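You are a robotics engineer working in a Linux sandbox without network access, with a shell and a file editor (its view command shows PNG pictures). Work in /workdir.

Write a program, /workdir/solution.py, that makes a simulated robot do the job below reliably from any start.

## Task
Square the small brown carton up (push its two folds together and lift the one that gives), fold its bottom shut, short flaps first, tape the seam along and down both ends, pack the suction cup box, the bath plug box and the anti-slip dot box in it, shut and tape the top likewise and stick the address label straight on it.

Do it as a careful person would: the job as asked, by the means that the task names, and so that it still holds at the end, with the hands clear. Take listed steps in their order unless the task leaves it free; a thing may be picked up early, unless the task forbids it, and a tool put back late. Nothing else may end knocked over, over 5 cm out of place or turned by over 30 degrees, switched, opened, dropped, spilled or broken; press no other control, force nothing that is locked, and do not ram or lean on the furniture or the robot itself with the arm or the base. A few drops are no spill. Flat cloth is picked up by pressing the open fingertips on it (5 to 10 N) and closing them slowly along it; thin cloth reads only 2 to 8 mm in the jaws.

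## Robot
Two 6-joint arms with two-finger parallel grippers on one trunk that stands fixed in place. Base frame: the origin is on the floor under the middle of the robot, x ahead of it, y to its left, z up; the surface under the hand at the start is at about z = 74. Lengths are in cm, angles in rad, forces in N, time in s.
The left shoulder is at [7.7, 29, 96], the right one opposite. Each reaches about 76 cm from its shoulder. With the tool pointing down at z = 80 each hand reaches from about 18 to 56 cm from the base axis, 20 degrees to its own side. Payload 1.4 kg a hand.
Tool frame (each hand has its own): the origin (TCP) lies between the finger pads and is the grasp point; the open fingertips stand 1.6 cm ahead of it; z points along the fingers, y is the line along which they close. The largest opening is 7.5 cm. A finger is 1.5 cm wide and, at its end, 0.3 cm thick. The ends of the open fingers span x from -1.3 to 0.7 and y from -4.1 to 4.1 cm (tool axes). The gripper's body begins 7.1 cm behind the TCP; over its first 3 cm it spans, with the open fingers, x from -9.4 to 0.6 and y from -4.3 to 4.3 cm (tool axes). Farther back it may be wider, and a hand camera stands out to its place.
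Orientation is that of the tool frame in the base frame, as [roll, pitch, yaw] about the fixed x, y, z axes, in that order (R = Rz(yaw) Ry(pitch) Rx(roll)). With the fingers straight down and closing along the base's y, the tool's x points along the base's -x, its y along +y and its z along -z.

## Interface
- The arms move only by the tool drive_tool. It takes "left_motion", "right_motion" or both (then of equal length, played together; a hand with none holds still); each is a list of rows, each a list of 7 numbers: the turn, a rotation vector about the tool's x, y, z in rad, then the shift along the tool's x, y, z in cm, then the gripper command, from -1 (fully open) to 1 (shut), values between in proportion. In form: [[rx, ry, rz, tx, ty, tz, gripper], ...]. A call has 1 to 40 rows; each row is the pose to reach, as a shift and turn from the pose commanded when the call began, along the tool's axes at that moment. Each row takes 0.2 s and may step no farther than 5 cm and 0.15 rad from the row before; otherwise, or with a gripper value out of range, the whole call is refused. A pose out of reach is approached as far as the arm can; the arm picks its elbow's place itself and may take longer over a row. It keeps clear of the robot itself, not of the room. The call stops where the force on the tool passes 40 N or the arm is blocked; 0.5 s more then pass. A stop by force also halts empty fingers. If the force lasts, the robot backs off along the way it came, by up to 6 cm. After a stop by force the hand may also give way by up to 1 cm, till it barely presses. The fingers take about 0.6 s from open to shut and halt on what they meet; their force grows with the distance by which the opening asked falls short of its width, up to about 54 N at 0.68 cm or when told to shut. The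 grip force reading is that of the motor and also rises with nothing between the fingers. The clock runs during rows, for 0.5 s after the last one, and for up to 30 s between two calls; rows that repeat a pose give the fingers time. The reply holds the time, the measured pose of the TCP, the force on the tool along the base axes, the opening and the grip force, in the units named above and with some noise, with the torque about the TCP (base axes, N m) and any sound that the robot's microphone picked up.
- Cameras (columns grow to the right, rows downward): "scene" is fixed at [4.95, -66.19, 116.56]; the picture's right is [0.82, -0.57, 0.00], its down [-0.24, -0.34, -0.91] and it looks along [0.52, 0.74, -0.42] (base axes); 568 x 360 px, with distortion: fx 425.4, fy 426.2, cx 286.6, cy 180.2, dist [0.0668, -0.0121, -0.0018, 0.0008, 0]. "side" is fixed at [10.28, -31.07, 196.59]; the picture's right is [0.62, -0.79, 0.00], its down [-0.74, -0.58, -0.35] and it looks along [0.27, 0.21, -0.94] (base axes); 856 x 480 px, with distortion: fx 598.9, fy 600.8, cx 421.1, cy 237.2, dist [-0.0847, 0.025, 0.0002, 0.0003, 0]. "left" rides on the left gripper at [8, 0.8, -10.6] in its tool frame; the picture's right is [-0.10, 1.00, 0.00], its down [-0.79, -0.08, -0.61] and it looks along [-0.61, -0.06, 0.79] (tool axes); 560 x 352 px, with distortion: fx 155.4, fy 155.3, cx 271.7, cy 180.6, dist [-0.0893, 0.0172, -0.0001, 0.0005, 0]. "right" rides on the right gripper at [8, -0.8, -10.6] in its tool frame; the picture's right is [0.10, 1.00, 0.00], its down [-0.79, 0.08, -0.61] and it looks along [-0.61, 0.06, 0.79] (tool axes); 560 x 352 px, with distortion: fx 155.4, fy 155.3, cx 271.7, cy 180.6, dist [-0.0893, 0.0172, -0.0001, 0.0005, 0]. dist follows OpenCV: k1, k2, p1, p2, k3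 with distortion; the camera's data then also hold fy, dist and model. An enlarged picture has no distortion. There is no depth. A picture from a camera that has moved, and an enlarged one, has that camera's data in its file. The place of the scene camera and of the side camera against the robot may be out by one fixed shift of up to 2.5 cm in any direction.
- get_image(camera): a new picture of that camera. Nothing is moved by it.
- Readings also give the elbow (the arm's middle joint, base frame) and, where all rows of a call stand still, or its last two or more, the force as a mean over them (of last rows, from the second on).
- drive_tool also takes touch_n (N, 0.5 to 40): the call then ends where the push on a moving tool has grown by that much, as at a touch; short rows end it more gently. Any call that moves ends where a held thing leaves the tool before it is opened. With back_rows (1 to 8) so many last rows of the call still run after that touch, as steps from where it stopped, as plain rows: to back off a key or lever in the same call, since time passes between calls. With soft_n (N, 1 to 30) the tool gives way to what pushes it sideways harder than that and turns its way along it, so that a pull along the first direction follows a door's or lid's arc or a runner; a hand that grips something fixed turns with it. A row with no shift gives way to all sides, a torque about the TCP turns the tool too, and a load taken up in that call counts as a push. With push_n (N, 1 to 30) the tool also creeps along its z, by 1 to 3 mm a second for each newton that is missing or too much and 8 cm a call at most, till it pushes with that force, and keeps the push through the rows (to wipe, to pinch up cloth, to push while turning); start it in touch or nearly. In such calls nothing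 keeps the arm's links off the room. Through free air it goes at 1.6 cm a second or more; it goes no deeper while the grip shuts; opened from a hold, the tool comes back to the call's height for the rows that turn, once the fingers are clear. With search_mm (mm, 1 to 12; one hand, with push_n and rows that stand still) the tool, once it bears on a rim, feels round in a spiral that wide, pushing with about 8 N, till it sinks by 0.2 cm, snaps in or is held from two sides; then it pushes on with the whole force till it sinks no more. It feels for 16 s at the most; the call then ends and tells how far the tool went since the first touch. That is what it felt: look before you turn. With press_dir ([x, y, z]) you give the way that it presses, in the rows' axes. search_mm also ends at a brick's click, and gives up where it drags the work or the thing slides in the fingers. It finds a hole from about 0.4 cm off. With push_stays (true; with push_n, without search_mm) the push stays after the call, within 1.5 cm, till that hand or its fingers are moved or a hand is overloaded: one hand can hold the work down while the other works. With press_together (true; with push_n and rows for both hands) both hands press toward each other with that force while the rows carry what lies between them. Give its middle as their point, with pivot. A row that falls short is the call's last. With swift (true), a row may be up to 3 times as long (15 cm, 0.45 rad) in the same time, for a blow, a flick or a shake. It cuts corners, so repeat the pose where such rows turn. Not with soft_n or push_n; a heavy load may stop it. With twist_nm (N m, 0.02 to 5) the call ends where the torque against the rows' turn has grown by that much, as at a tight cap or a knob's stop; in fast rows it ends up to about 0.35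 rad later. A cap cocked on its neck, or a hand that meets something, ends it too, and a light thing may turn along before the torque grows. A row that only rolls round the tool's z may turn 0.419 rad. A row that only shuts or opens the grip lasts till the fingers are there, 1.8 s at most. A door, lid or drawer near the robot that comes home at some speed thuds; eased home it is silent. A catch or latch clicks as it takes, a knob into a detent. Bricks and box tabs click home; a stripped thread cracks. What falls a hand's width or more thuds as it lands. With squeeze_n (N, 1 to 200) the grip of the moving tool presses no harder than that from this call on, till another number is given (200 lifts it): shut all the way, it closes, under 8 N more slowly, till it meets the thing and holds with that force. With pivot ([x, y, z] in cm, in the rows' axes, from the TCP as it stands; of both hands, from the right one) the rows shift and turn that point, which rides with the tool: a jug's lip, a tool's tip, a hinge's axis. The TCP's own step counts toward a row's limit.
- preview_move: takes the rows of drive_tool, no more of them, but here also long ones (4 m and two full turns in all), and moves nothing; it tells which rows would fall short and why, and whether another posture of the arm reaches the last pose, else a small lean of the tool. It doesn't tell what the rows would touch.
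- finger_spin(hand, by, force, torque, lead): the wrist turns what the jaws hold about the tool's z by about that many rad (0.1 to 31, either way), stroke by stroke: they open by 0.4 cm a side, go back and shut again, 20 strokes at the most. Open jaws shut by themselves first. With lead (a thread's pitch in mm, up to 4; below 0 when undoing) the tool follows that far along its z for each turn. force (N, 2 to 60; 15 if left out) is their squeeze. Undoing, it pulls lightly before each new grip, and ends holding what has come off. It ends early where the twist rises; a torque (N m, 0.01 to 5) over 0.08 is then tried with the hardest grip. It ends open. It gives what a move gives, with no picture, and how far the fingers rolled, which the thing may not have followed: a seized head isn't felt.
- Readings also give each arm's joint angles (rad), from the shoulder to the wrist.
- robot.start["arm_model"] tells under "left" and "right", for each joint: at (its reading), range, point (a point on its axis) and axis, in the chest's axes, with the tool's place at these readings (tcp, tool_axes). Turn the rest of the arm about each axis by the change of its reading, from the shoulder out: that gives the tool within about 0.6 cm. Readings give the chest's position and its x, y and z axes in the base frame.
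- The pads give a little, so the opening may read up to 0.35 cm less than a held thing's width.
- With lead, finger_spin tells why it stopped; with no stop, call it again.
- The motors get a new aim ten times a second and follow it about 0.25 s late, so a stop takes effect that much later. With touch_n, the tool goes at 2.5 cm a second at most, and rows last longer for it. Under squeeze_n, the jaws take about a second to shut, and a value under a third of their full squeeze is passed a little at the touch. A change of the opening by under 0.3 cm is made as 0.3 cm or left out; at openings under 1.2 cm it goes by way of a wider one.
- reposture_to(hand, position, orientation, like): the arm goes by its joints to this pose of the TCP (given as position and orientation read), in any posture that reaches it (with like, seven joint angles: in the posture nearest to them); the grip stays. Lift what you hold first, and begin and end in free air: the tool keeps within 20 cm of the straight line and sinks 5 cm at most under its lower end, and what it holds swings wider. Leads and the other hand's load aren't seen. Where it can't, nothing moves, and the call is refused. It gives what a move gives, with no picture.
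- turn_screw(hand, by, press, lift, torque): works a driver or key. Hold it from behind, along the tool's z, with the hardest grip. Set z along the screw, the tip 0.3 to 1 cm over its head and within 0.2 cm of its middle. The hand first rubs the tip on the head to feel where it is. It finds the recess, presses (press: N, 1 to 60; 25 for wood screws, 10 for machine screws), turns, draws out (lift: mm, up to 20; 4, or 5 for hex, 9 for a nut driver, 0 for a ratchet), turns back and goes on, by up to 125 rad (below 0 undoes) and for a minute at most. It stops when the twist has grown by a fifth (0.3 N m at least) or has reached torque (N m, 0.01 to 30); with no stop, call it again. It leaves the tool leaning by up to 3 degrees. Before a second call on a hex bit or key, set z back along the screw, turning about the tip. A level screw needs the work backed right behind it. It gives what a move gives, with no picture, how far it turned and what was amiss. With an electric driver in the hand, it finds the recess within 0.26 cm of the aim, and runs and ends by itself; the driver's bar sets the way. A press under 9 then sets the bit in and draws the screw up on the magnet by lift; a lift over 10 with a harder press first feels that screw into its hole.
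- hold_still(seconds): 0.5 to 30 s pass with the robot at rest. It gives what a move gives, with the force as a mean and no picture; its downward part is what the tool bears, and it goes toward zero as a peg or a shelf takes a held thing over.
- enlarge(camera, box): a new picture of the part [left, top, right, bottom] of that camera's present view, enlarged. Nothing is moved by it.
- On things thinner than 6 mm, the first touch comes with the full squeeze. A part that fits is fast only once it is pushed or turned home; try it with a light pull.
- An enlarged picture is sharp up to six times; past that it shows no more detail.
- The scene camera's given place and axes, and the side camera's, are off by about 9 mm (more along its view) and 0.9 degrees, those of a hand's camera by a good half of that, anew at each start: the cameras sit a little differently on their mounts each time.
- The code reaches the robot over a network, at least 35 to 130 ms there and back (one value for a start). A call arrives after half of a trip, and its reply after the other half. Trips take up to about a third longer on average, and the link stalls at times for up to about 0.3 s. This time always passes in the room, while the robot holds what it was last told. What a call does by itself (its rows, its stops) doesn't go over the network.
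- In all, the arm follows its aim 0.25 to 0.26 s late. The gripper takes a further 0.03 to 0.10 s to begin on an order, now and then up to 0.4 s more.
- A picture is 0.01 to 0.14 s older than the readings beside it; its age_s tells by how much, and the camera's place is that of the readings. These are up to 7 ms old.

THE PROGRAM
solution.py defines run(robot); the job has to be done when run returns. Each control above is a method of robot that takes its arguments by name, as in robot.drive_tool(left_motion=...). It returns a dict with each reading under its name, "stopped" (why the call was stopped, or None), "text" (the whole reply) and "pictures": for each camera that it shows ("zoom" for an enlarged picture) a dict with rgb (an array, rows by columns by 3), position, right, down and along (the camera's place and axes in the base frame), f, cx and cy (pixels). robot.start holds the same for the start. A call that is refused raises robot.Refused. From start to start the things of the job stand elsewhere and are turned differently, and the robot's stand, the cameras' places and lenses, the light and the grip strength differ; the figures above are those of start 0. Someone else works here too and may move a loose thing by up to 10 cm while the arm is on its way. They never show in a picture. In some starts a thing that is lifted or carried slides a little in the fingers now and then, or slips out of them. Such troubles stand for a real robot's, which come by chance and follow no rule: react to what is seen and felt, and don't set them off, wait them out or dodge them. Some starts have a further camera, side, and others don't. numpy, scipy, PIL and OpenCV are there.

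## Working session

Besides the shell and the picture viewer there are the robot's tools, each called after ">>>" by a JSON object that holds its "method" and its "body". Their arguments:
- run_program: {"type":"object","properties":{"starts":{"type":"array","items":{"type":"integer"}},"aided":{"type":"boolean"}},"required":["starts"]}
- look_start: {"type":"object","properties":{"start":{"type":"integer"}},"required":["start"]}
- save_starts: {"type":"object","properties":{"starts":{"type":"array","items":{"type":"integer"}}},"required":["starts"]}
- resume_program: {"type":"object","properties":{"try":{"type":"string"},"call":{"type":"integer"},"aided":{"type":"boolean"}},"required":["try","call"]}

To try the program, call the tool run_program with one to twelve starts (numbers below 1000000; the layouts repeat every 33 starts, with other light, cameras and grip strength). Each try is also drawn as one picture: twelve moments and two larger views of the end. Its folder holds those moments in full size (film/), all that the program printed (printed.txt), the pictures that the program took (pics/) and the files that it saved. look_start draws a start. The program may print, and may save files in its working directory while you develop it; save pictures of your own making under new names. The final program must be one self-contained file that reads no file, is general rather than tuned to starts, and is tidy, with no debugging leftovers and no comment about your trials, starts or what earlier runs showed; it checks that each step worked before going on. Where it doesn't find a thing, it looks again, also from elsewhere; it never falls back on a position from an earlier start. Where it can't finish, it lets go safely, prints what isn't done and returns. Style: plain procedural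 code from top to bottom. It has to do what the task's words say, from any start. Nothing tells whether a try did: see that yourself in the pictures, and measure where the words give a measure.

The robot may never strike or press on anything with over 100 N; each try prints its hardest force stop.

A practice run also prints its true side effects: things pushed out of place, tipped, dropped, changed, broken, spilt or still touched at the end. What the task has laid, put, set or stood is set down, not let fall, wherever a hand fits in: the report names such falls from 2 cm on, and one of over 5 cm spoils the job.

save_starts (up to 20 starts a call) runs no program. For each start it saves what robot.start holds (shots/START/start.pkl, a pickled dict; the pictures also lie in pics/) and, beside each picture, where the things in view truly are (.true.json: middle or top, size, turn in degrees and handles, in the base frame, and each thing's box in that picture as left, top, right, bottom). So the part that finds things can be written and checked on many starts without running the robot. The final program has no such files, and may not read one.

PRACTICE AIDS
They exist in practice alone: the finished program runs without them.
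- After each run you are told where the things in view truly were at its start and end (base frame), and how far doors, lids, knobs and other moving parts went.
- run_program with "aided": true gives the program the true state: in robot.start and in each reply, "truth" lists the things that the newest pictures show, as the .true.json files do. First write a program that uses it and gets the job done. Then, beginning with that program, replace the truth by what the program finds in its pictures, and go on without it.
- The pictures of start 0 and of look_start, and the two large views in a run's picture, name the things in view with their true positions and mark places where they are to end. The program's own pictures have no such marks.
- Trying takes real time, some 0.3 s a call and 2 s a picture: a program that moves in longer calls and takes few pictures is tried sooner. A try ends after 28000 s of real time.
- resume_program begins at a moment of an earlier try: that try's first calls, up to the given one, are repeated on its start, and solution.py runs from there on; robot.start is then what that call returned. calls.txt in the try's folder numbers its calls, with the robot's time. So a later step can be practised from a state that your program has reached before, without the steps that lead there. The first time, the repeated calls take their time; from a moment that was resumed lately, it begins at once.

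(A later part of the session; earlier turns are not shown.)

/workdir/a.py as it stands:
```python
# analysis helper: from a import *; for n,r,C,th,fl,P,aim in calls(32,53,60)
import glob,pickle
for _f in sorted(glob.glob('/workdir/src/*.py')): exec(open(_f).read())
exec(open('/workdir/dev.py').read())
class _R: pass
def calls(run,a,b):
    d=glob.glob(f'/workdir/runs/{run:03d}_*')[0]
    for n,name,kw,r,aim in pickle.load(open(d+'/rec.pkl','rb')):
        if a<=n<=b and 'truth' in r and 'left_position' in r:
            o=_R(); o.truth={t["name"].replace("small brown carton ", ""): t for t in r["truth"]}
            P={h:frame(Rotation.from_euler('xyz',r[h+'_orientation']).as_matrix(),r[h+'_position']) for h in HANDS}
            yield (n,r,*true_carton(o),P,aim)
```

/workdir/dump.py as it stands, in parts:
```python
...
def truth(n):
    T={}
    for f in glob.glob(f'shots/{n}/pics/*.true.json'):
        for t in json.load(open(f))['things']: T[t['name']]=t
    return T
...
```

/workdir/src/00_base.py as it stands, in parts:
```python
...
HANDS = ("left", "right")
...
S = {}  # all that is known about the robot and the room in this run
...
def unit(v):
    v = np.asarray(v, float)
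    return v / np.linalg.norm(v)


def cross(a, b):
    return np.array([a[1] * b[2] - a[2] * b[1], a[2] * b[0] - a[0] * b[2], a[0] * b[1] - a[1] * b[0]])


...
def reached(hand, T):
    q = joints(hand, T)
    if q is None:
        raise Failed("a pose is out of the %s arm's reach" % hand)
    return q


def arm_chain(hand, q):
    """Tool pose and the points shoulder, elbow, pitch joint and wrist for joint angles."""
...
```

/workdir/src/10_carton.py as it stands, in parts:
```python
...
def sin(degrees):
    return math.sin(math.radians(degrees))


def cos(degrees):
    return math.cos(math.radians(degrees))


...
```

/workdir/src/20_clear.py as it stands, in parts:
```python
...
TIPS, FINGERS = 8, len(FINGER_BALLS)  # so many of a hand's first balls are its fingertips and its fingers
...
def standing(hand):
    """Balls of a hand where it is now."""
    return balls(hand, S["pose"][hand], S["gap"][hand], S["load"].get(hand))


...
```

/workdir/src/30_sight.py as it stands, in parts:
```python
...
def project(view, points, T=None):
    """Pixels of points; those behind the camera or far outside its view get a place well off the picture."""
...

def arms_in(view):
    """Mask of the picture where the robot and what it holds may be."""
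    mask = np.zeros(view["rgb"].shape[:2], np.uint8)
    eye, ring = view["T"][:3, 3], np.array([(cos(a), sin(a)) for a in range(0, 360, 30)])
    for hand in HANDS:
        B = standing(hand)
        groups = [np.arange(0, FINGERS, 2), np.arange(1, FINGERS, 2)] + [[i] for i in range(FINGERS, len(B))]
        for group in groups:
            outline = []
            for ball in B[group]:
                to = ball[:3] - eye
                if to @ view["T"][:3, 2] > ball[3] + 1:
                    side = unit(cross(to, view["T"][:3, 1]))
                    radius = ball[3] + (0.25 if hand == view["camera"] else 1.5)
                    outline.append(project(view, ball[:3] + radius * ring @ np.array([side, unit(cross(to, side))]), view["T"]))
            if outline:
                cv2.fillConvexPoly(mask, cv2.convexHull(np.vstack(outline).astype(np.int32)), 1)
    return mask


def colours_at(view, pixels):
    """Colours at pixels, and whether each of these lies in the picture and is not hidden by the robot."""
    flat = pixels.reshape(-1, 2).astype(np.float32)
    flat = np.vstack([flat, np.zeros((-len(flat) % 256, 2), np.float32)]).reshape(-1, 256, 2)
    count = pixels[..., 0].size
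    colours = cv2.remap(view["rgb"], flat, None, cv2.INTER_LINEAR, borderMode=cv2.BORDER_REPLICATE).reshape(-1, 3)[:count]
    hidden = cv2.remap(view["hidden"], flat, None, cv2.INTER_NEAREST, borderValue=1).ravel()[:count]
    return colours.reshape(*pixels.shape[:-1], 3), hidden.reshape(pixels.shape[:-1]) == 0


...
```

```bash
cd /workdir && cat dev.py b.py dry.py m.py exp/s1.py exp/s5.py exp/h1.py exp/f2.py exp/f3.py exp/f4.py k12.py
```

```text
# ======== DEV HARNESS ========
import pickle, os, time, sys, traceback
np.set_printoptions(precision=2, suppress=True, linewidth=200)
_LOG = []
_REC = []
def log(*a):
    _LOG.append(" ".join(("%.2f" % x) if isinstance(x, float) else str(x) for x in a))
class Dev:
    def __init__(self, robot, n=0):
        self.r = robot; self.n = n; self.start = robot.start; self.Refused = robot.Refused
        self.truth = {t["name"].replace("small brown carton ", ""): t for t in robot.start.get("truth", [])}
        self.t = robot.start.get("time", 0)
    def __getattr__(self, name):
        f = getattr(self.r, name)
        def call(**kw):
            self.n += 1
            r = f(**kw)
            if "truth" in r:
                self.truth = {t["name"].replace("small brown carton ", ""): t for t in r["truth"]}
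            self.t = r.get("time", self.t)
            _REC.append((self.n, name, {k: v for k, v in kw.items() if "motion" not in k}, {k: v for k, v in r.items() if k != "pictures"}, {h: S["aim"][h].copy() for h in S.get("aim", {})}))
            extra = [l for l in r["text"].split("\n") if l.split(":")[0] not in ("time", "chest position", "chest axes") and not l.startswith(("left_", "right_")) and "joints allow" not in l]
            if name not in ("enlarge", "get_image", "preview_move") and extra:
                log("   #%d" % self.n, name, " | ".join(extra)[:260])
            return r
        return call
def state(robot, tag="", hands=HANDS):
    out = "#%d t%.0f %s" % (robot.n, robot.t, tag)
    for h in hands:
        P, A = S["pose"][h], S["aim"][h]
        out += " %s p%s e%s a%.1f F%s g%.1f" % (h[0].upper(), P[:3, 3].round(1), (P[:3, 3] - A[:3, 3]).round(1), math.degrees(apart(P, A)[1]), S["force"][h].round(0).astype(int), S["gap"][h])
    log(out)
def angles(robot):
    T = robot.truth
    g = lambda k: "%4.0f" % T[k]["now"] if k in T else "   ?"
    ins = T.get("inside", {})
    log("     wall", g("left wall"), g("right wall"), "| bot LRFB", *[g(s + " bottom flap") for s in ("left", "right", "front", "back")], "| top", *[g(s + " top flap") for s in ("left", "right", "front", "back")], "| in", ins.get("top"), ins.get("yaw"))
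def dev_project(cam, P):
    d = np.atleast_2d(P) - cam["position"]
    z = d @ cam["along"]
    return np.c_[cam["f"] * (d @ cam["right"]) / z + cam["cx"], cam["f"] * (d @ cam["down"]) / z + cam["cy"]], z
def snap(robot, tag, centre=None, size=22, cams=("scene",)):
    for c in cams:
        if c in HANDS:
            pic = robot.get_image(camera=c)["pictures"][c]
        else:
            cam = S["dev_cams"].get(c)
            if cam is None: continue
            uv, z = dev_project(cam, centre if centre is not None else S["dev_centre"])
            r = cam["f"] * size / z[0]
            H, W = cam["shape"][:2]
            box = [max(0, uv[0, 0] - r), max(0, uv[0, 1] - r * .62), min(W, uv[0, 0] + r), min(H, uv[0, 1] + r * .62)]
            try:
                pic = robot.enlarge(camera=c, box=[int(b) for b in box])["pictures"]["zoom"]
            except robot.Refused as e:
                log("snap refused", e); continue
        cv2.imwrite("s%03d_%s_%s.jpg" % (robot.n, tag, c), pic["rgb"][:, :, ::-1], [cv2.IMWRITE_JPEG_QUALITY, 92])
def checkpoint(robot, tag):
    pickle.dump((robot.n, S), open("ck_%s.pkl" % tag, "wb"))
    log("== checkpoint", tag, "call", robot.n)
def run(robot):
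    t0 = time.time()
    if RESUME:
        n, old = pickle.loads(RESUME)
        S.clear(); S.update(old)
        S.setdefault("sent", dict(S["aim"])); S.setdefault("lead", {h: np.zeros(6) for h in HANDS}); S.setdefault("play", dict.fromkeys(HANDS, JOINT_PLAY))
        robot = Dev(robot, n)
        if not robot.truth:
            robot.preview_move(left_motion=[[0, 0, 0, 0, 0, 0, S["grip"]["left"]]])
    else:
        begin(robot)
        S["dev_cams"] = {c: dict({k: v for k, v in p.items() if k != "rgb"}, shape=p["rgb"].shape) for c, p in robot.start["pictures"].items()}
        robot = Dev(robot)
    try:
        experiment(robot)
    except Exception:
        log(traceback.format_exc()[-900:])
    log("real time %.0f s, calls %d, sim %.0f s" % (time.time() - t0, robot.n, robot.t))
    open("log.txt", "w").write("\n".join(_LOG) + "\n")
    pickle.dump(_REC, open("rec.pkl", "wb"))
def true_flat(robot):
    ins = robot.truth["inside"]
    R = turn(UP, ins["yaw"] + 90)
    p = vec(*ins["top"][:2], 74) + R[:, 0] * 4.5
    return frame(R, p)
def hzoom(robot, tag, hand, centre, size):
    pic = robot.get_image(camera=hand)["pictures"][hand]
    cam = {k: np.array(v) for k, v in pic.items() if k != "rgb"}
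    uv, z = dev_project(cam, centre)
    r = cam["f"] * size / z[0]
    H, W = pic["rgb"].shape[:2]
    box = [max(0, uv[0, 0] - r), max(0, uv[0, 1] - r * .62), min(W, uv[0, 0] + r), min(H, uv[0, 1] + r * .62)]
    pic = robot.enlarge(camera=hand, box=[int(b) for b in box])["pictures"]["zoom"]
    cv2.imwrite("s%03d_%s_%s.jpg" % (robot.n, tag, hand), pic["rgb"][:, :, ::-1], [cv2.IMWRITE_JPEG_QUALITY, 92])
def tr(robot, *names):
    for k, t in robot.truth.items():
        if any(n in k for n in names): log("     ", {a: b for a, b in t.items() if a != "box"})
def true_carton(robot):
    T = robot.truth
    th = T["left wall"]["now"] if "left wall" in T else T["right wall"]["now"] if "right wall" in T else 180 - T["back wall"]["now"] if "back wall" in T else S.get("dev_theta", 90)
    S["dev_theta"] = th
    a, b, flaps = [], [], {}
    for s in SIDES:
        if s + " wall" in T: a.append(wall(s, th)[0]); b.append(T[s + " wall"]["centre"])
        for e in ENDS:
            t = T.get("%s %s flap" % (s, e))
            if t:
                flaps[s, e] = t["now"]; h, _, d, _, _ = flap(s, e, th, t["now"])
                a += [h, h + d * 3.8]; b += [t["pivot"], t["centre"]]
    a, b = np.array(a), np.array(b)
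    if len(a) < 4: log("true_carton: too few parts"); return None, th, flaps
    R = Rotation.align_vectors(b - b.mean(0), a - a.mean(0))[0].as_matrix()
    return frame(R, b.mean(0) - R @ a.mean(0)), th, flaps
def carton_state(robot, tag=""):
    C, th, fl = true_carton(robot)
    g = lambda e: " ".join("%3.0f" % fl[s, e] if (s, e) in fl else "  ?" for s in ("left", "right", "front", "back"))
    log("     %s wall %.0f | bot LRFB %s | top %s" % (tag, th, g("bottom"), g("top")), *(() if C is None else ("| c", C[:3, 3].round(1), "y", C[:3, 1].round(2), "z", C[:3, 2].round(2))))
    return C, th, fl
def jmove(robot, hand, *poses, **kw):
    path, A = [], S["aim"][hand]
    for T in poses:
        if slack(hand, T) < 0: log("SLACK", hand, slack(hand, T), joints(hand, T))
        path += joint_path(hand, A, T); A = T
    return drive(robot, {hand: path}, **kw)
def both(robot, L, R, cm=2.5, rad=0.11, **kw):
    pl, pr = [S["aim"]["left"]], [S["aim"]["right"]]
    for A, B in zip(L, R):
        n = max(len(line(pl[-1], A, cm, rad)), len(line(pr[-1], B, cm, rad)))
        pl += line(pl[-1], A, cm, rad, n); pr += line(pr[-1], B, cm, rad, n)
    return drive(robot, {"left": pl[1:], "right": pr[1:]}, **kw)
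def lying(robot):
    C, th, _ = true_carton(robot)
    return frame(turn(UP, math.degrees(math.atan2(C[1, 2], C[0, 2]))), at(C, wall("front", th)[0]) * vec(1, 1, 0) + UP * 74), th
def room0():
    S["room"] = {"table": block(frame(None, (50, 0, 64)), (200, 200, 20)),
        "suction": block(frame(turn(UP, -61), (30.2, 14.2, 75.8)), (10, 5.2, 3.6)), "plug": block(frame(turn(UP, 116), (47.3, 17.1, 75.5)), (7.5, 5.5, 3)),
        "dots": block(frame(turn(UP, 164), (32.8, 26.1, 75.3)), (13, 4.5, 2.6)), "feeder": block(frame(turn(UP, -78), (64.1, 15, 77.7)), (12, 11.8, 7.5)),
        "gun": block(frame(turn(UP, 12), (56.2, -48, 76.9)), (30.7, 12.5, 5.8)),
        "leaflet": block(frame(turn(UP, 3) @ turn((0, 1, 0), 27), (66.5, -14, 87)), (1, 42, 30))}
    S["room"] = {k: [v] for k, v in S["room"].items()}; S.setdefault("load", {})
def see_carton(robot, tag=""):
    C, th, fl = carton_state(robot, tag)
    if C is None: C = S["C"]
    S["flaps"] = {**S.get("flaps", {}), **fl}; S["C"] = C
    S["room"]["carton"] = carton_blocks(C, th, S["flaps"])
    return C, th, S["flaps"]
#!/usr/bin/env python3
# usage: b.py exp/NAME.py [RUNNO:CHECKPOINT]  -> builds solution.py for a dev run
import sys,glob,pickle
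src="".join(open(f).read()+"\n\n" for f in sorted(glob.glob('/workdir/src/*.py')) if not f.endswith('99_main.py'))
res='RESUME = None\n'; info=dict(start=0,dir=None)
if len(sys.argv)>2:
    r,c=sys.argv[2].split(':'); d=glob.glob(f'/workdir/runs/{int(r):03d}_*')[0]
    b=open(f'{d}/ck_{c}.pkl','rb').read(); res=f'RESUME = {b!r}\n'
    info=dict(start=int(d.split('start')[-1]),dir=d,call=pickle.loads(b)[0])
    print('resume try',d.split('/')[-1],'call',pickle.loads(b)[0])
code=src+open('/workdir/dev.py').read()+res+open(sys.argv[1]).read()
compile(code,'solution.py','exec')
open('/workdir/solution.py','w').write(code)
pickle.dump(info,open('/workdir/v/last_build.pkl','wb'))
#!/usr/bin/env python3
# kinematic dry run of the built solution.py: reports reach problems and crashes
import sys,os,pickle,glob,numpy as np
from scipy.spatial.transform import Rotation as Ro
ns={}; exec(compile(open('/workdir/solution.py').read(),'solution.py','exec'),ns)
info=pickle.load(open('/workdir/v/last_build.pkl','rb'))
start=pickle.load(open('/workdir/shots/%d/start.pkl'%info['start'],'rb'))
from dump import truth
T=list(truth(info['start']).values())
if info['dir']:
    for r in pickle.load(open(info['dir']+'/rec.pkl','rb')):
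        if r[0]<=info['call'] and 'truth' in r[3]: T=r[3]['truth']
start['truth']=T
class R:
    class Refused(Exception): pass
    start=start; n=0; t=0
    def rep(s,P=None):
        S=ns['S']; o=dict(text='',stopped=None,pictures={},time=s.t,truth=T)
        for h in ('left','right'):
            A=(P or {}).get(h,S['aim'][h]); o[h+'_position']=A[:3,3]; o[h+'_orientation']=Ro.from_matrix(A[:3,:3]).as_euler('xyz'); o[h+'_ft_force']=[0,0,0]; o[h+'_finger_gap']=max(2.2,(1-S['grip'][h])*3.75); o[h+'_wrist_torque']=[0,0,0]
        return o
    def drive_tool(s,**k):
        s.n+=1; S=ns['S']; P={}
        for h in ('left','right'):
            rows=k.get(h+'_motion')
            if rows is None: continue
            last=np.eye(4); worst=(9,)
            for i,r in enumerate(rows):
                D=ns['frame'](Ro.from_rotvec(r[:3]).as_matrix(),r[3:6]); d,a=ns['apart'](last,D); last=D
                if d>5 or a>.15: print('drive',s.n,h,'STEP',i,d,a)
                P[h]=S['sent'][h]@D; sl=ns['slack'](h,P[h])
                if sl<worst[0]: worst=(sl,i,ns['joints'](h,P[h]),P[h][:3,3])
            if worst[0]<0.05: print('drive',s.n,h,'slack %.2f row %d'%worst[:2],worst[2],worst[3])
        s.t+=len(rows or k.get('left_motion'))*.2+.5
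        return s.rep(P)
    def hold_still(s,**k): return s.rep()
    def preview_move(s,**k): return s.rep()
    def get_image(s,camera): return dict(text='',truth=T,pictures={camera:start['pictures'][camera]})
    def enlarge(s,camera,box): return dict(text='',pictures={'zoom':start['pictures'][camera]})
os.makedirs('/tmp/dry',exist_ok=True); os.chdir('/tmp/dry'); ns['run'](R())
L=open('log.txt').read()
print(L[L.index('Traceback'):] if 'Traceback' in L else L[L.index('  File'):] if '  File' in L else "\n".join(l for l in L.split('\n') if l.startswith(('SLACK','real','!'))))
#!/usr/bin/env python3
# usage: m.py [RUNNO|-] [glob] [cols] [width] -> prints log, montage of snaps in v/m.jpg
import sys,glob,cv2,numpy as np,os
a=sys.argv[1:]+[None]*4
runs=sorted(glob.glob('/workdir/runs/*'),key=lambda d:int(os.path.basename(d).split('_')[0]))
d=runs[-1] if a[0] in (None,'-') else glob.glob(f'/workdir/runs/{int(a[0]):03d}_*')[0]
pats=(a[1] or '*').split(',')
fs=sorted({f for p in pats for f in glob.glob(f'{d}/s[0-9]*{p}*.jpg')}); cols=int(a[2] or 3); w=int(a[3] or 520); h=w*5//8
print(d,len(fs),'pictures')
if a[1] is None and os.path.exists(d+'/log.txt'): print(open(d+'/log.txt').read())
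ims=[]
for f in fs:
    im=cv2.resize(cv2.imread(f),(w,h),interpolation=cv2.INTER_AREA); cv2.putText(im,os.path.basename(f)[1:-4],(4,14),0,.5,(0,255,255),1); ims.append(im)
if ims:
    while len(ims)%cols: ims.append(np.zeros_like(ims[0]))
    cv2.imwrite('/workdir/v/m.jpg',np.vstack([np.hstack(ims[i:i+cols]) for i in range(0,len(ims),cols)]),[cv2.IMWRITE_JPEG_QUALITY,90])
def experiment(robot):
    F = true_flat(robot); S["F"] = F
    S["dev_centre"] = at(F, (0, -8, 6))
    def tp(p, lean, local=TIP):
        return F @ tool(p, (0, sin(lean), -cos(lean)), (-1, 0, 0), local)
    X, u = -1, F[:3, 1]
    both(robot, [tp((X, 13, 8), -35), tp((X, 12.5, -0.8), -35)], [tp((X, -28, 8), 0), tp((X, -27.5, -0.6), 0)], grips={"left": SHUT, "right": SHUT})
    for f, z in [(3, 0), (10, 1), (16, 2), (21, 2), (25, 2), (29, 2)]:
        L = bearing("left", tp((X, 11.3, 0), -35), -u * f - UP * (3 + f * z / 37)); R = bearing("right", tp((X, -26.3, z), 0), u * f + UP * (f * z / 37 + (2 if z else -2)))
        both(robot, [L], [R], cm=1); state(robot, "push%d" % f)
        if carton_state(robot)[1] > 8: break
    checkpoint(robot, "popped")
    def pair(a, slide, f, lean):
        corner = vec(X, -11 - 15 * cos(a) - slide, 15 * sin(a)); foot = vec(X, 11 - slide, 0)
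        d = F[:3, :3] @ unit(corner - foot)
        return bearing("left", tp(foot + vec(0, 0.4, 0), lean), d * f * vec(1, 1, 0) - UP * 3), bearing("right", tp(corner + vec(0, -0.7, -1.2), 0), -d * f * vec(1, 1, 0) - UP * (d[2] * f))
    def stage(keys):
        P = [pair(*k) for k in keys]
        both(robot, [p[0] for p in P], [p[1] for p in P], cm=0.8); state(robot, "a%d" % keys[-1][0]); return carton_state(robot)
    stage([(15, 0.5, 18, -35), (30, 2, 13, -35)])
    stage([(45, 4.4, 9, -35), (60, 7.5, 7, -38)])
    stage([(75, 11, 5, -42), (90, 14, 4, -45), (100, 14, 4, -48)])
    snap(robot, "a100", size=25)
    checkpoint(robot, "a100")
    stage([(85, 14, 1, -48), (70, 14, 0, -48), (55, 14, -1, -48), (45, 14, -3, -48)])
    move(robot, "right", shifted(S["aim"]["right"], -u * 2 + UP * 7), grip=gap_command(4))
    C, th, _ = carton_state(robot)
    snap(robot, "rest", size=25)
    checkpoint(robot, "rest")
def experiment(robot):
    F, th = lying(robot)
    S["dev_centre"] = at(F, (0, 0, 8))
    u = F[:3, 1]
    WING = vec(-3.8, 0, -2.1)
    def corner(a):
        return vec(0, -11 - 15 * cos(a) - 0.35, 0.6 + 15 * sin(a))
    def hook(a, push=0, down=0, off=(0, 0, 0)):
        lean = np.interp(a, (50, 80, 100, 150), (20, 0, -12, -12))
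        T = F @ tool(corner(a) + off, (0.3, sin(lean), -cos(lean)), (0, -1, 0), WING)
        return bearing("right", T, u * push - UP * down, WING)
    def stop(f, lean=-50):
        return bearing("left", F @ tool((-2, 11.4, 0), (0, sin(lean), -cos(lean)), (-1, 0, 0), TIP), -u * f - UP * 3)
    def rep(tag):
        state(robot, tag, ["right"]); C, a, _ = carton_state(robot)
        G, _ = lying(robot); log("      corner in tool", at(inv(S["pose"]["right"]) @ G, corner(a)))
    jmove(robot, "right", hook(th, off=(0, -3, 5)))
    both(robot, [stop(1)] * 2, [hook(th, off=(0, -3, 0)), hook(th)], cm=1); rep("on")
    def go(angles):
        move(robot, "right", *[hook(a, np.interp(a, (50, 95, 110), (1, 2.5, 1)), np.interp(a, (50, 85, 100, 120, 150), (0, 1, 7, 6, 4))) for a in angles], cm=0.9); rep("a%d" % angles[-1])
    go(np.arange(60, 86, 5)); go(np.arange(90, 103, 4))
    snap(robot, "a102", size=25)
    move(robot, "left", F @ tool((-2, 20, 5), (0, -.77, -.64), (-1, 0, 0), TIP), F @ tool((-6, 34, 16), (0, -.6, -.7), (-1, 0, 0), TIP)); rep("alone")
    go(np.arange(106, 123, 4)); go(np.arange(126, 147, 4))
    snap(robot, "a146", size=25)
    checkpoint(robot, "a146")
    move(robot, "right", *[hook(a, 0, 0, (0, -np.interp(a, (80, 140), (1.5, 0)), np.interp(a, (80, 140), (1, 0)))) for a in np.arange(140, 74, -5)], cm=0.9); rep("back")
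    move(robot, "right", shifted(S["aim"]["right"], UP * 5 - u * 2)); carton_state(robot)
    robot.hold_still(seconds=6); carton_state(robot)
    snap(robot, "rest", size=25)
    checkpoint(robot, "square")
def experiment(robot):
    C, th, fl = see_carton(robot)
    S["dev_centre"] = vec(40, -14, 90)
    fold_long_flaps(robot, C, th, "bottom", fl)
    C, th, fl = see_carton(robot); checkpoint(robot, "long")
    G = frame(turn(UP, 12), (56.2, -48, 76.9)) @ frame(None, (3.6, 0.75, 0))
    G2 = shifted(turned(G, at(G, (-18, -3, 0)), UP, 36), vec(-3, -2, 0))
    take_gun(robot, G, gun_grip(-1, 25, -8.5)); lay_gun(robot, G2); tr(robot, "gun")
    take_gun(robot, G2, gun_grip(1, 10)); tr(robot, "gun")
    checkpoint(robot, "gun")
    B = S["B"] = seam_frame(C, "bottom")
    S["hold"] = hold_flaps(robot, B); state(robot, "held", ["left"])
    C, th, fl = see_carton(robot)
    S["B"] = B = seam_frame(C, "bottom")
    travel(robot, "right", gun_aim(rolling(B, -16, -5, 0)))
    state(robot, "ready"); snap(robot, "ready", size=30, cams=("scene", "side", "left", "right"))
    checkpoint(robot, "ready")
def experiment(robot):
    room0()
    C, th, _ = see_carton(robot)
    S["dev_centre"] = vec(41, -12, 90)
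    log("!", raise_carton(robot, C, th, REACH, [(vec(x, y, 74), yaw, -abs(yaw - 25) / 20) for x in (38, 41) for y in (-10, -15) for yaw in (15, 25, 35, 45)]))
    see_carton(robot); checkpoint(robot, "up")
    P = fold_pair(robot, "bottom", ("left", "right"), (0, 45, 90, 135), ((0, 15, 30, 45), (60, 75, 90), (105, 120, 135), (145,)), 5)
    both(robot, *[[P(h, a) for a in (130, 110, 90, 70)] for h in HANDS], cm=1.5)
    both(robot, *[[shifted(S["aim"][h], UP * 3)] for h in HANDS])
    see_carton(robot); snap(robot, "rest", size=28); checkpoint(robot, "short")
    P = fold_pair(robot, "bottom", ("front", "back"), (0, 45, 90), ((0, 15, 30, 45), (60, 75, 90), (100,)), 7)
    checkpoint(robot, "shut")
    both(robot, *[[P(h, a) for a in (75, 60, 45, 30)] + [P(h, 30, 0, 2)] for h in HANDS], cm=1.5)
    see_carton(robot); snap(robot, "rest", size=28); checkpoint(robot, "long")
def experiment(robot):
    C, th, fl = see_carton(robot)
    S["dev_centre"] = vec(40, -14, 90)
    fold_short_flaps(robot, C, th, "bottom", fl)
    C, th, fl = see_carton(robot); snap(robot, "rest", size=28); checkpoint(robot, "short")
    fold_long_flaps(robot, C, th, "bottom", fl)
    see_carton(robot); snap(robot, "rest", size=28); checkpoint(robot, "long")
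def experiment(robot):
    C, th, fl = see_carton(robot)
    S["dev_centre"] = vec(40, -14, 90)
    fold_long_flaps(robot, C, th, "bottom", fl)
    see_carton(robot); snap(robot, "rest", size=28); checkpoint(robot, "long")
from vis import *
import time
out={}; ims=[]
for st in (0,8,13):
    shots=pickle.load(open(f'runs/038_start{st}/shots.pkl','rb')); true_things(truth(st)); names=list(S['things'])
    for i,(cam,c,th,pose,aim,lead) in enumerate(shots):
        set_pose(pose); t=time.time(); v=make_view(cam,c); q=fit([v],names,(20,14,9,6,4,3,3),still=names)
        out[st,i]=(cam,pose,v['T'],camera_pose(v),v['doubt'],q['carton'])
        if i in (0,6,20): ims.append(draw(v))
        if st==0: print(cam,np.degrees(v['error'][:3]).round(1),v['error'][3:].round(1),'+-',np.degrees(v['doubt'][:3]).round(1),v['doubt'][3:].round(1),[round(x[0],2) for x in q.values()],'%.1fs'%(time.time()-t))
sheet(ims); pickle.dump(out,open('v/kin.pkl','wb'))
```

View /workdir/start0/pics/000_side.png

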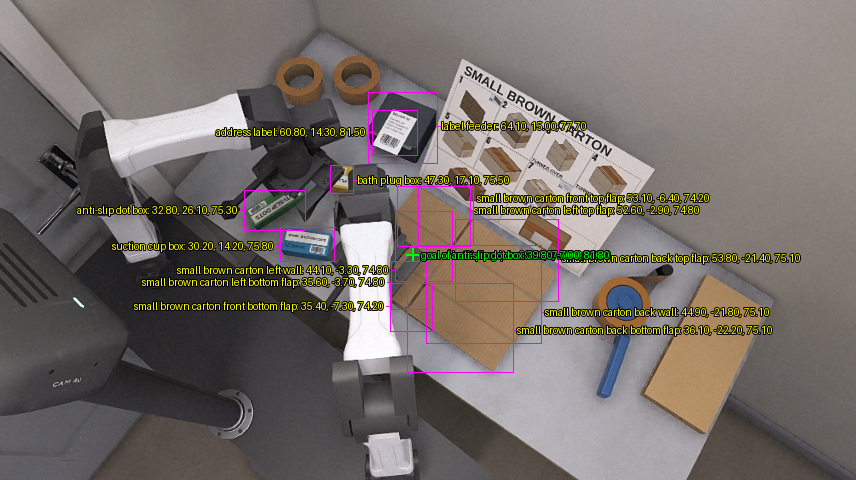

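View /workdir/start0/pics/000_scene.png

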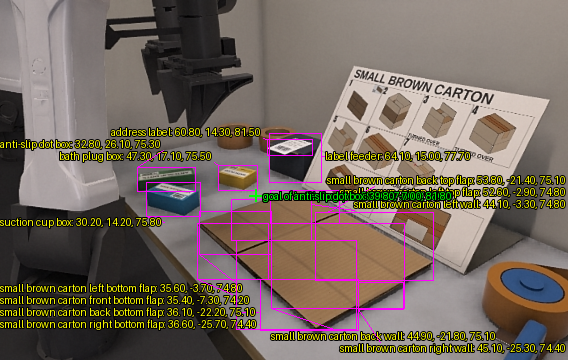

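```bash
cd /workdir && cat exp/g4.py; ls runs | tr '\n' ' '; ls v | tr '\n' ' '; cat dump.py; python3 -c "
from dump import truth
for k,t in truth(0).items(): print({a:b for a,b in t.items() if a!='box'})
"
```

```text
ROLLER = vec(10.55, -5.86, 0)
def gun_grip(kind, g, x=-8.5, z=-0.5):
    a = math.radians(g)
    return tool((x, -2.8, z), (math.sin(a), 0, -math.cos(a)), (-1 if kind == 1 else 1, 0, 0))
def gunpose(B, s, h, nu):
    a = math.radians(nu); X = vec(math.sin(a), 0, -math.cos(a)); Y = vec(-math.cos(a), 0, -math.sin(a))
    R = np.column_stack([X, Y, cross(X, Y)])
    return B @ frame(R, vec(s, 0, h) - R @ ROLLER)
def jmove(robot, hand, *poses, **kw):
    path, A = [], S["aim"][hand]
    for T in poses:
        if slack(hand, T) < 0: log("SLACK", hand, slack(hand, T), joints(hand, T))
        path += joint_path(hand, A, T); A = T
    return drive(robot, {hand: path}, **kw)
COM = vec(-1.5, -1, 0)
def gun_aim(G, force=(0, 0, 0)):
    T = G @ S["held"]
    r = at(G, ROLLER)
    return bearing("right", T, vec(*force) + UP * 4.5, at(inv(T), r), cross(at(G, COM) - r, UP * 4.5) / 100)
def gun_state(robot, tag, B):
    G = inv(B) @ S["pose"]["right"] @ inv(S["held"])
    t = robot.truth.get("blue tape gun", {})
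    log("#%d" % robot.n, tag, "roller", at(G, ROLLER), "nu %.0f" % math.degrees(math.atan2(G[0, 0], -G[2, 0])), "axis", G[:3, 2], "F", (B[:3, :3].T @ S["force"]["right"]).round(0), "true low", t.get("foot_top_z"), "in", robot.truth.get("inside", {}).get("top"))
def experiment(robot):
    F, B = S["F"], S["B"]
    S["dev_centre"] = at(B, (-5, 0, 3))
    T = F @ tool((0, 9, 0.6), (0, -.5, -1), (-1, 0, 0), TIP)
    move(robot, "left", T, bearing("left", T, -UP * 15)); state(robot, "hold", ["left"])
    def go(tag, *keys, cm=1.0):
        move(robot, "right", *[gun_aim(gunpose(B, s, h, nu), B[:3, :3] @ vec(*f)) for s, h, nu, f in keys], cm=cm, rad=0.09); gun_state(robot, tag, B)
    N = (0, 0, 0)
    for nu, f in ((-10, 18), (25, 15), (-45, 15)):
        go("above", (-14, 3, nu, N))
        go("touch", (-14, 1.15, nu, (0, 0, -f)))
        robot.hold_still(seconds=1.5)
        go("roll", (-8, 1.15, nu, (0, 0, -f)))
        snap(robot, "roll%d" % nu, at(B, (-10, 0, 2)), size=12)
        go("lift", (-8, 4, nu, N))
        snap(robot, "lift%d" % nu, at(B, (-10, 0, 2)), size=12)
    go("touch", (-4, 3, -10, N), (-4, 1.15, -10, (0, 0, -12)))
    go("back", (-10, 1.15, -10, (0, 0, -12)))
    snap(robot, "back", at(B, (-10, 0, 2)), size=12)
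003_start0 004_start0 005_start0 006_start0 007_start0 008_start0 009_start0 010_start0 011_start0 012_start0 013_start0 014_start0 015_start0 016_start0 017_start0 018_start0 019_start0 020_start0 021_start0 022_start0 023_start0 024_start0 025_start0 026_start0 027_start0 028_start0 029_start0 030_start0 031_start0 032_start0 033_start0 034_start0 035_start0 036_start0 037_start0 037_start13 037_start8 038_start0 038_start13 038_start8 kin.pkl last_build.pkl m.jpg side0.png side1.png side2.png side3.png top0.jpg top1.jpg import json,pickle,glob,numpy as np,cv2,os
def truth(n):
    T={}
    for f in glob.glob(f'shots/{n}/pics/*.true.json'):
        for t in json.load(open(f))['things']: T[t['name']]=t
    return T
if __name__=='__main__':
  for n in range(32):
    s=pickle.load(open(f'shots/{n}/start.pkl','rb'))
    T=truth(n)
    print('---',n,list(s['pictures']),s['left_position'],s['right_position'],s['pictures']['scene']['position'],s['pictures']['scene']['rgb'].shape,s['pictures']['left']['rgb'].shape,round(s['pictures']['left']['f']))
    for k,t in T.items():
        if 'flap' in k or 'wall' in k: continue
        print('   ',k,t.get('centre',t.get('top')),t['size'],t['yaw'])
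{'name': 'suction cup box', 'centre': [30.2, 14.2, 75.8], 'size': [10.0, 5.2, 3.6], 'yaw': -61.0, 'tilt': 0, 'foot_top_z': [74.0, 77.6]}
{'name': 'small brown carton inside', 'top': [39.8, -7.0, 81.8], 'size': [20.8, 13.8], 'yaw': -87.0}
{'name': 'bath plug box', 'centre': [47.3, 17.1, 75.5], 'size': [7.5, 5.5, 3.0], 'yaw': 116.0, 'tilt': 0, 'foot_top_z': [74.0, 77.0]}
{'name': 'anti-slip dot box', 'centre': [32.8, 26.1, 75.3], 'size': [13.0, 4.5, 2.6], 'yaw': 164.0, 'tilt': 0, 'foot_top_z': [74.0, 76.6]}
{'name': 'address label', 'centre': [60.8, 14.3, 81.5], 'size': [6.0, 10.0, 0.0], 'yaw': -78.0, 'tilt': 0, 'foot_top_z': [81.4, 81.6]}
{'name': 'small brown carton left bottom flap', 'centre': [35.6, -3.7, 74.8], 'handles': [[32.7, -6.3, 74.9]], 'moves': 'turns', 'axis': [0.05, -1.0, 0.03], 'pivot': [39.4, -3.6, 74.8], 'now': 0.0, 'shut_open': [90.0, 0.0]}
{'name': 'small brown carton front bottom flap', 'centre': [35.4, -7.3, 74.2], 'handles': [[32.2, -3.8, 74.2]], 'moves': 'turns', 'axis': [-0.05, 1.0, 0.0], 'pivot': [39.2, -7.1, 74.2], 'now': 0.0, 'shut_open': [90.0, 0.0]}
{'name': 'small brown carton back bottom flap', 'centre': [36.1, -22.2, 75.1], 'handles': [[33.3, -25.9, 75.1]], 'moves': 'turns', 'axis': [0.05, -1.0, 0.0], 'pivot': [39.9, -22.1, 75.1], 'now': 0.0, 'shut_open': [90.0, 0.0]}
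{'name': 'small brown carton left wall', 'centre': [44.1, -3.3, 74.8], 'moves': 'turns', 'axis': [-1.0, -0.05, 0.0], 'pivot': [44.4, -10.8, 74.9], 'now': 2.0, 'shut_open': [90.0, 0.0]}
{'name': 'small brown carton right bottom flap', 'centre': [36.6, -25.7, 74.4], 'handles': [[33.5, -23.5, 74.4]], 'moves': 'turns', 'axis': [-0.05, 1.0, -0.03], 'pivot': [40.4, -25.5, 74.4], 'now': -0.0, 'shut_open': [90.0, 0.0]}
{'name': 'small brown carton back wall', 'centre': [44.9, -21.8, 75.1], 'moves': 'turns', 'axis': [-1.0, -0.05, 0.0], 'pivot': [45.5, -32.8, 74.9], 'now': 178.0, 'shut_open': [90.0, 0.0]}
{'name': 'small brown carton right wall', 'centre': [45.1, -25.3, 74.4], 'moves': 'turns', 'axis': [-1.0, -0.05, 0.0], 'pivot': [44.8, -17.8, 74.3], 'now': 2.0, 'shut_open': [90.0, 0.0]}
{'name': 'small brown carton left top flap', 'centre': [52.6, -2.9, 74.8], 'handles': [[55.5, -2.8, 74.8]], 'moves': 'turns', 'axis': [-0.05, 1.0, -0.03], 'pivot': [48.7, -3.1, 74.8], 'now': 0.0, 'shut_open': [90.0, 0.0]}
{'name': 'small brown carton front top flap', 'centre': [53.1, -6.4, 74.2], 'handles': [[56.1, -6.3, 74.2]], 'moves': 'turns', 'axis': [0.05, -1.0, 0.0], 'pivot': [49.3, -6.6, 74.2], 'now': 0.0, 'shut_open': [90.0, 0.0]}
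{'name': 'small brown carton back top flap', 'centre': [53.8, -21.4, 75.1], 'handles': [[56.8, -21.3, 75.1]], 'moves': 'turns', 'axis': [-0.05, 1.0, 0.0], 'pivot': [50.0, -21.6, 75.1], 'now': 0.0, 'shut_open': [90.0, 0.0]}
{'name': 'label feeder', 'centre': [64.1, 15.0, 77.7], 'size': [12.0, 11.8, 7.5], 'yaw': -78.0, 'tilt': 0, 'foot_top_z': [74.0, 81.5]}
```

```bash
cd /workdir && cat vis.py exp/c1.py && python3 - <<'E'
import re
s=open('src/30_sight.py').read()
old=s[s.index('def arms_in'):s.index('def colours_at')]
new='''def arms_in(view):
    """Mask of the picture where the robot and what it holds may be."""
    mask = np.zeros(view["rgb"].shape[:2], np.uint8)
    eye, ring = view["T"][:3, 3], np.array([(cos(a), sin(a)) for a in range(0, 360, 30)])
    for hand in HANDS:
        own, B = hand == view["camera"], standing(hand)
        shoulder, elbow = arm_chain(hand, reached(hand, S["pose"][hand]))[1][:2]
        B = np.vstack([B] + [np.r_[shoulder + (elbow - shoulder) * t, 4.5] for t in (0, 0.25, 0.5)])
        groups = [np.arange(0, FINGERS, 2), np.arange(1, FINGERS, 2)] + [[i] for i in range(FINGERS, len(B))]
        for group in groups:
            outline = []
            for ball in B[group]:
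                to = ball[:3] - eye
                radius = ball[3] + (0.4 if own else 1.2)
                if to @ view["T"][:3, 2] > 2 * radius and not (own and np.linalg.norm(to) < 10.5 and len(group) == 1):
                    side = unit(cross(to, view["T"][:3, 1]))
                    outline.append(project(view, ball[:3] + radius * ring @ np.array([side, unit(cross(to, side))]), view["T"]))
            if outline:
                cv2.fillConvexPoly(mask, cv2.convexHull(np.vstack(outline).astype(np.int32)), 1)
    return mask


'''
open('src/30_sight.py','w').write(s.replace(old,new))
E
python3 k12.py | head -30
```

```text
from a import *
import json
from dump import truth
def draw(view,names=None,reach=4,z=2):
    im=np.clip(view['rgb'][:,:,::-1]*150,0,255).astype(np.uint8); im[view['hidden']>0]=im[view['hidden']>0]//2+np.array([60,0,60],np.uint8)
    im=cv2.resize(im,None,fx=z,fy=z,interpolation=cv2.INTER_CUBIC); parts={n:parts_of(n) for n in S['things']}
    for n in names or parts:
        sm=edge_points(parts[n]); use,nor,found,w,out=find_edges(view,parts[n],sm,[p for k,m in parts.items() if k!=n for p in m],reach)
        px=project(view,placed(parts[n],*sm[:2])[use]); d=found-(nor*px).sum(1)
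        for p,e,ww,o in zip(px,d,w,out):
            cv2.circle(im,tuple(((p+.5)*z-.5).round().astype(int).tolist()),1+(z>2),((0,255,0) if o else (255,255,0)) if abs(e)<2 and ww>.1 else (0,0,255),-1)
    return im
def sheet(ims,cols=3,w=660,name='v/m.jpg'):
    ims=[cv2.resize(i,(w,w*5//8),interpolation=cv2.INTER_AREA) for i in ims]
    while len(ims)%cols: ims.append(np.zeros_like(ims[0]))
    cv2.imwrite(name,np.vstack([np.hstack(ims[i:i+cols]) for i in range(0,len(ims),cols)]),[1,88])
def true_things(T):
    S['things']={}
    for n,(k,size) in GOODS.items(): add_thing(n,box_shape(k,size),T[n]['centre'][:2]+[T[n]['yaw']],[2,2,10])
    ins=T['small brown carton inside']; yaw=ins['yaw']+90
    P=np.array([T['small brown carton left wall']['centre'][:2],T['small brown carton back wall']['centre'][:2]])
    C=lying_frame([0,0,yaw],2); Q=at(C,[wall('left',2)[0],wall('back',2)[0]])[:,:2]
    add_thing('carton',lying_shape,list((P-Q).mean(0))+[yaw,2],[2,2,10,1])
def set_pose(pose,gap=7.5):
    S.update(pose=dict(pose),gap=dict.fromkeys(HANDS,gap),load={})
def experiment(robot):
    dice = np.random.default_rng(3); shots = []
    F = true_flat(robot); centre = at(F, (0, 3, 0))
    S["room"] = {"table": [block(frame(None, (50, 0, 70)), (200, 200, 26))], "leaflet": [block(F @ frame(None, (33, -8, 14)), (36, 60, 30))], "wall": [block(frame(None, (30, 58, 100)), (200, 20, 200))]}
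    def picture(cam):
        r = robot.get_image(camera=cam); shots.append((cam, r["pictures"][cam], r["truth"], dict(S["pose"]), dict(S["aim"]), {h: S["lead"][h].copy() for h in HANDS}))
    park = {"left": tool((30, 32, 98), -UP, (-1, 0, 0)), "right": tool((22, -48, 97), -UP, (-1, 0.8, 0))}
    for h in HANDS: travel(robot, h, park[h])
    for cam in robot.start["pictures"]: picture(cam)
    options = leanings(60, range(0, 360, 15))
    for h in HANDS:
        k = 0
        while k < 14:
            T = frame(options[dice.integers(len(options))], centre + vec(dice.uniform(-15, 5), dice.uniform(-20, 20), dice.uniform(13, 28)))
            view = T[:3, :3] @ vec(-0.61, 0, 0.79)
            if margin(h, T, room(), None, 7.5) < 1.5 or view @ unit(centre - at(T, (8, 0, -10.6))) < 0.8: continue
            try: travel(robot, h, T)
            except Failed as e: log(e); continue
            picture(h); k += 1
        travel(robot, h, park[h])
    pickle.dump(shots, open("shots.pkl", "wb"))
scene [ 0.1 -0.3  0.4] [-0.6 -0.5  0.5] +- [0.4 0.3 0.3] [0.5 0.9 0.8] [np.float64(0.82), np.float64(0.33), np.float64(0.4), np.float64(1.0)] 0.2s
right [-0.   0.1 -0.2] [-0.   0.2  0. ] +- [0.5 0.6 0.4] [0.3 0.3 0.4] [np.float64(0.0), np.float64(0.0), np.float64(0.0), np.float64(0.99)] 0.1s
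left [-1.9 -3.9 -0.8] [-0.2 -0.1  0.2] +- [0.3 0.6 0.2] [0.2 0.2 0.3] [np.float64(0.46), np.float64(0.33), np.float64(0.11), np.float64(0.95)] 0.1s
side [-0.1 -0.1  0.1] [ 0.9 -0.5 -0.1] +- [0.4 0.4 0.1] [0.8 0.9 0.4] [np.float64(0.75), np.float64(0.67), np.float64(0.9), np.float64(0.99)] 0.2s
left [-3.  -3.7 -1.1] [-0.4 -0.   0.8] +- [0.3 0.6 0.2] [0.2 0.1 0.2] [np.float64(0.65), np.float64(0.67), np.float64(0.0), np.float64(0.98)] 0.1s
left [-4.9 -1.4 -1.5] [-0.7 -0.5  0.7] +- [0.3 0.5 0.1] [0.2 0.2 0.1] [np.float64(0.75), np.float64(0.68), np.float64(0.88), np.float64(0.86)] 0.1s
left [-3.2 -0.4 -1. ] [0.2 0.2 0.7] +- [0.4 0.6 0.2] [0.4 0.2 0.3] [np.float64(0.35), np.float64(0.28), np.float64(0.0), np.float64(0.95)] 0.1s
left [-4.4 -3.6 -0.7] [-0.5 -0.2  1.2] +- [0.4 0.5 0.1] [0.2 0.3 0.1] [np.float64(0.67), np.float64(0.0), np.float64(0.8), np.float64(0.95)] 0.1s
left [-4.4  2.4  0.1] [-0.9 -0.7  0.4] +- [0.5 1.  0.4] [0.3 0.2 0.3] [np.float64(0.33), np.float64(0.65), np.float64(0.0), np.float64(0.75)] 0.1s
left [-3.9  1.  -0.8] [-0.2 -0.3  0.8] +- [0.3 0.7 0.2] [0.3 0.2 0.1] [np.float64(0.74), np.float64(0.45), np.float64(0.86), np.float64(0.94)] 0.1s
left [-4.1  0.5 -0.6] [-0.  -0.6  0.4] +- [0.5 0.8 0.2] [0.3 0.2 0.1] [np.float64(0.68), np.float64(0.4), np.float64(1.0), np.float64(0.71)] 0.1s
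left [-3.1 -3.7 -1.6] [-0.9 -0.4  0.8] +- [0.3 0.6 0.2] [0.2 0.1 0.2] [np.float64(0.73), np.float64(0.55), np.float64(0.0), np.float64(0.97)] 0.1s
left [-3.6 -2.2 -0.9] [ 0.1 -0.1  0.3] +- [0.3 0.4 0.2] [0.1 0.1 0.1] [np.float64(0.75), np.float64(0.56), np.float64(0.0), np.float64(0.95)] 0.1s
left [-4.  -3.6 -0.7] [-0.3 -0.2  0.3] +- [0.3 0.5 0.2] [0.2 0.1 0.1] [np.float64(0.68), np.float64(0.71), np.float64(0.92), np.float64(0.91)] 0.1s
left [-3.2 -3.3 -1.2] [-0.1  0.3  0.4] +- [0.3 0.7 0.2] [0.3 0.1 0.2] [np.float64(0.0), np.float64(0.83), np.float64(0.0), np.float64(0.97)] 0.1s
left [-2.8 -0.8 -0.7] [-0.2 -0.3  0.4] +- [0.4 0.6 0.2] [0.2 0.2 0.1] [np.float64(0.75), np.float64(0.5), np.float64(0.97), np.float64(0.63)] 0.1s
left [-5.2  1.1 -0.5] [-0.5 -0.3  0.6] +- [0.7 1.  0.4] [0.3 0.2 0.3] [np.float64(0.0), np.float64(0.0), np.float64(0.0), np.float64(0.67)] 0.1s
left [-4.1 -2.6 -1.3] [-0.  -1.   0.5] +- [0.2 0.5 0.1] [0.2 0.1 0.1] [np.float64(1.0), np.float64(0.53), np.float64(1.0), np.float64(0.9)] 0.1s
right [-1.3  0.4  0.6] [-0.   0.3 -0.2] +- [0.4 0.6 0.2] [0.3 0.3 0.1] [np.float64(0.57), np.float64(0.33), np.float64(0.76), np.float64(1.0)] 0.1s
right [-0.9  0.5  1.2] [-0.2  0.2  0. ] +- [0.3 0.6 0.3] [0.2 0.3 0.1] [np.float64(0.57), np.float64(0.75), np.float64(0.0), np.float64(0.97)] 0.1s
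right [-1.4 -0.9 -0.5] [ 0.1 -0.1 -0. ] +- [0.3 0.4 0.2] [0.2 0.2 0.1] [np.float64(0.68), np.float64(0.71), np.float64(0.85), np.float64(0.81)] 0.2s
right [-1.  -0.4  0.5] [-0.  -0.3 -0.5] +- [0.7 0.6 0.4] [0.3 0.3 0.3] [np.float64(0.0), np.float64(0.0), np.float64(0.0), np.float64(0.77)] 0.1s
right [-1.4 -0.3  0.7] [ 0.5 -0.3 -0.4] +- [0.3 0.4 0.2] [0.1 0.1 0.1] [np.float64(0.0), np.float64(0.54), np.float64(0.0), np.float64(0.84)] 0.1s
right [-1.4  0.5  0.3] [-0.2  0.3 -0.3] +- [0.4 0.6 0.2] [0.2 0.2 0.2] [np.float64(0.42), np.float64(0.75), np.float64(0.62), np.float64(0.97)] 0.1s
right [-0.5  0.   0.7] [ 0.2  0.4 -0.2] +- [0.4 0.5 0.2] [0.1 0.1 0.3] [np.float64(0.59), np.float64(0.62), np.float64(0.8), np.float64(0.8)] 0.1s
right [-1.2  0.1  0.7] [ 0.2  0.1 -0.3] +- [0.5 0.8 0.2] [0.3 0.2 0.3] [np.float64(0.0), np.float64(0.75), np.float64(0.0), np.float64(0.9)] 0.1s
right [-0.9 -0.4  0.7] [ 0.6  0.1 -0.4] +- [0.2 0.3 0.1] [0.1 0.1 0.1] [np.float64(0.65), np.float64(0.75), np.float64(0.92), np.float64(0.9)] 0.1s
right [-1.2  1.   0.5] [-0.1  0.3 -0.5] +- [0.2 0.4 0.1] [0.1 0.1 0.1] [np.float64(0.0), np.float64(0.56), np.float64(0.74), np.float64(0.82)] 0.1s
right [-0.9 -0.6  0.3] [ 0.5  0.1 -0.4] +- [0.3 0.6 0.2] [0.2 0.2 0.1] [np.float64(0.86), np.float64(0.0), np.float64(0.83), np.float64(0.87)] 0.1s
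right [-0.5  0.9  0.4] [-0.2  0.2 -0.2] +- [0.4 0.7 0.3] [0.3 0.3 0.1] [np.float64(0.0), np.float64(0.71), np.float64(0.71), np.float64(0.78)] 0.1s
```

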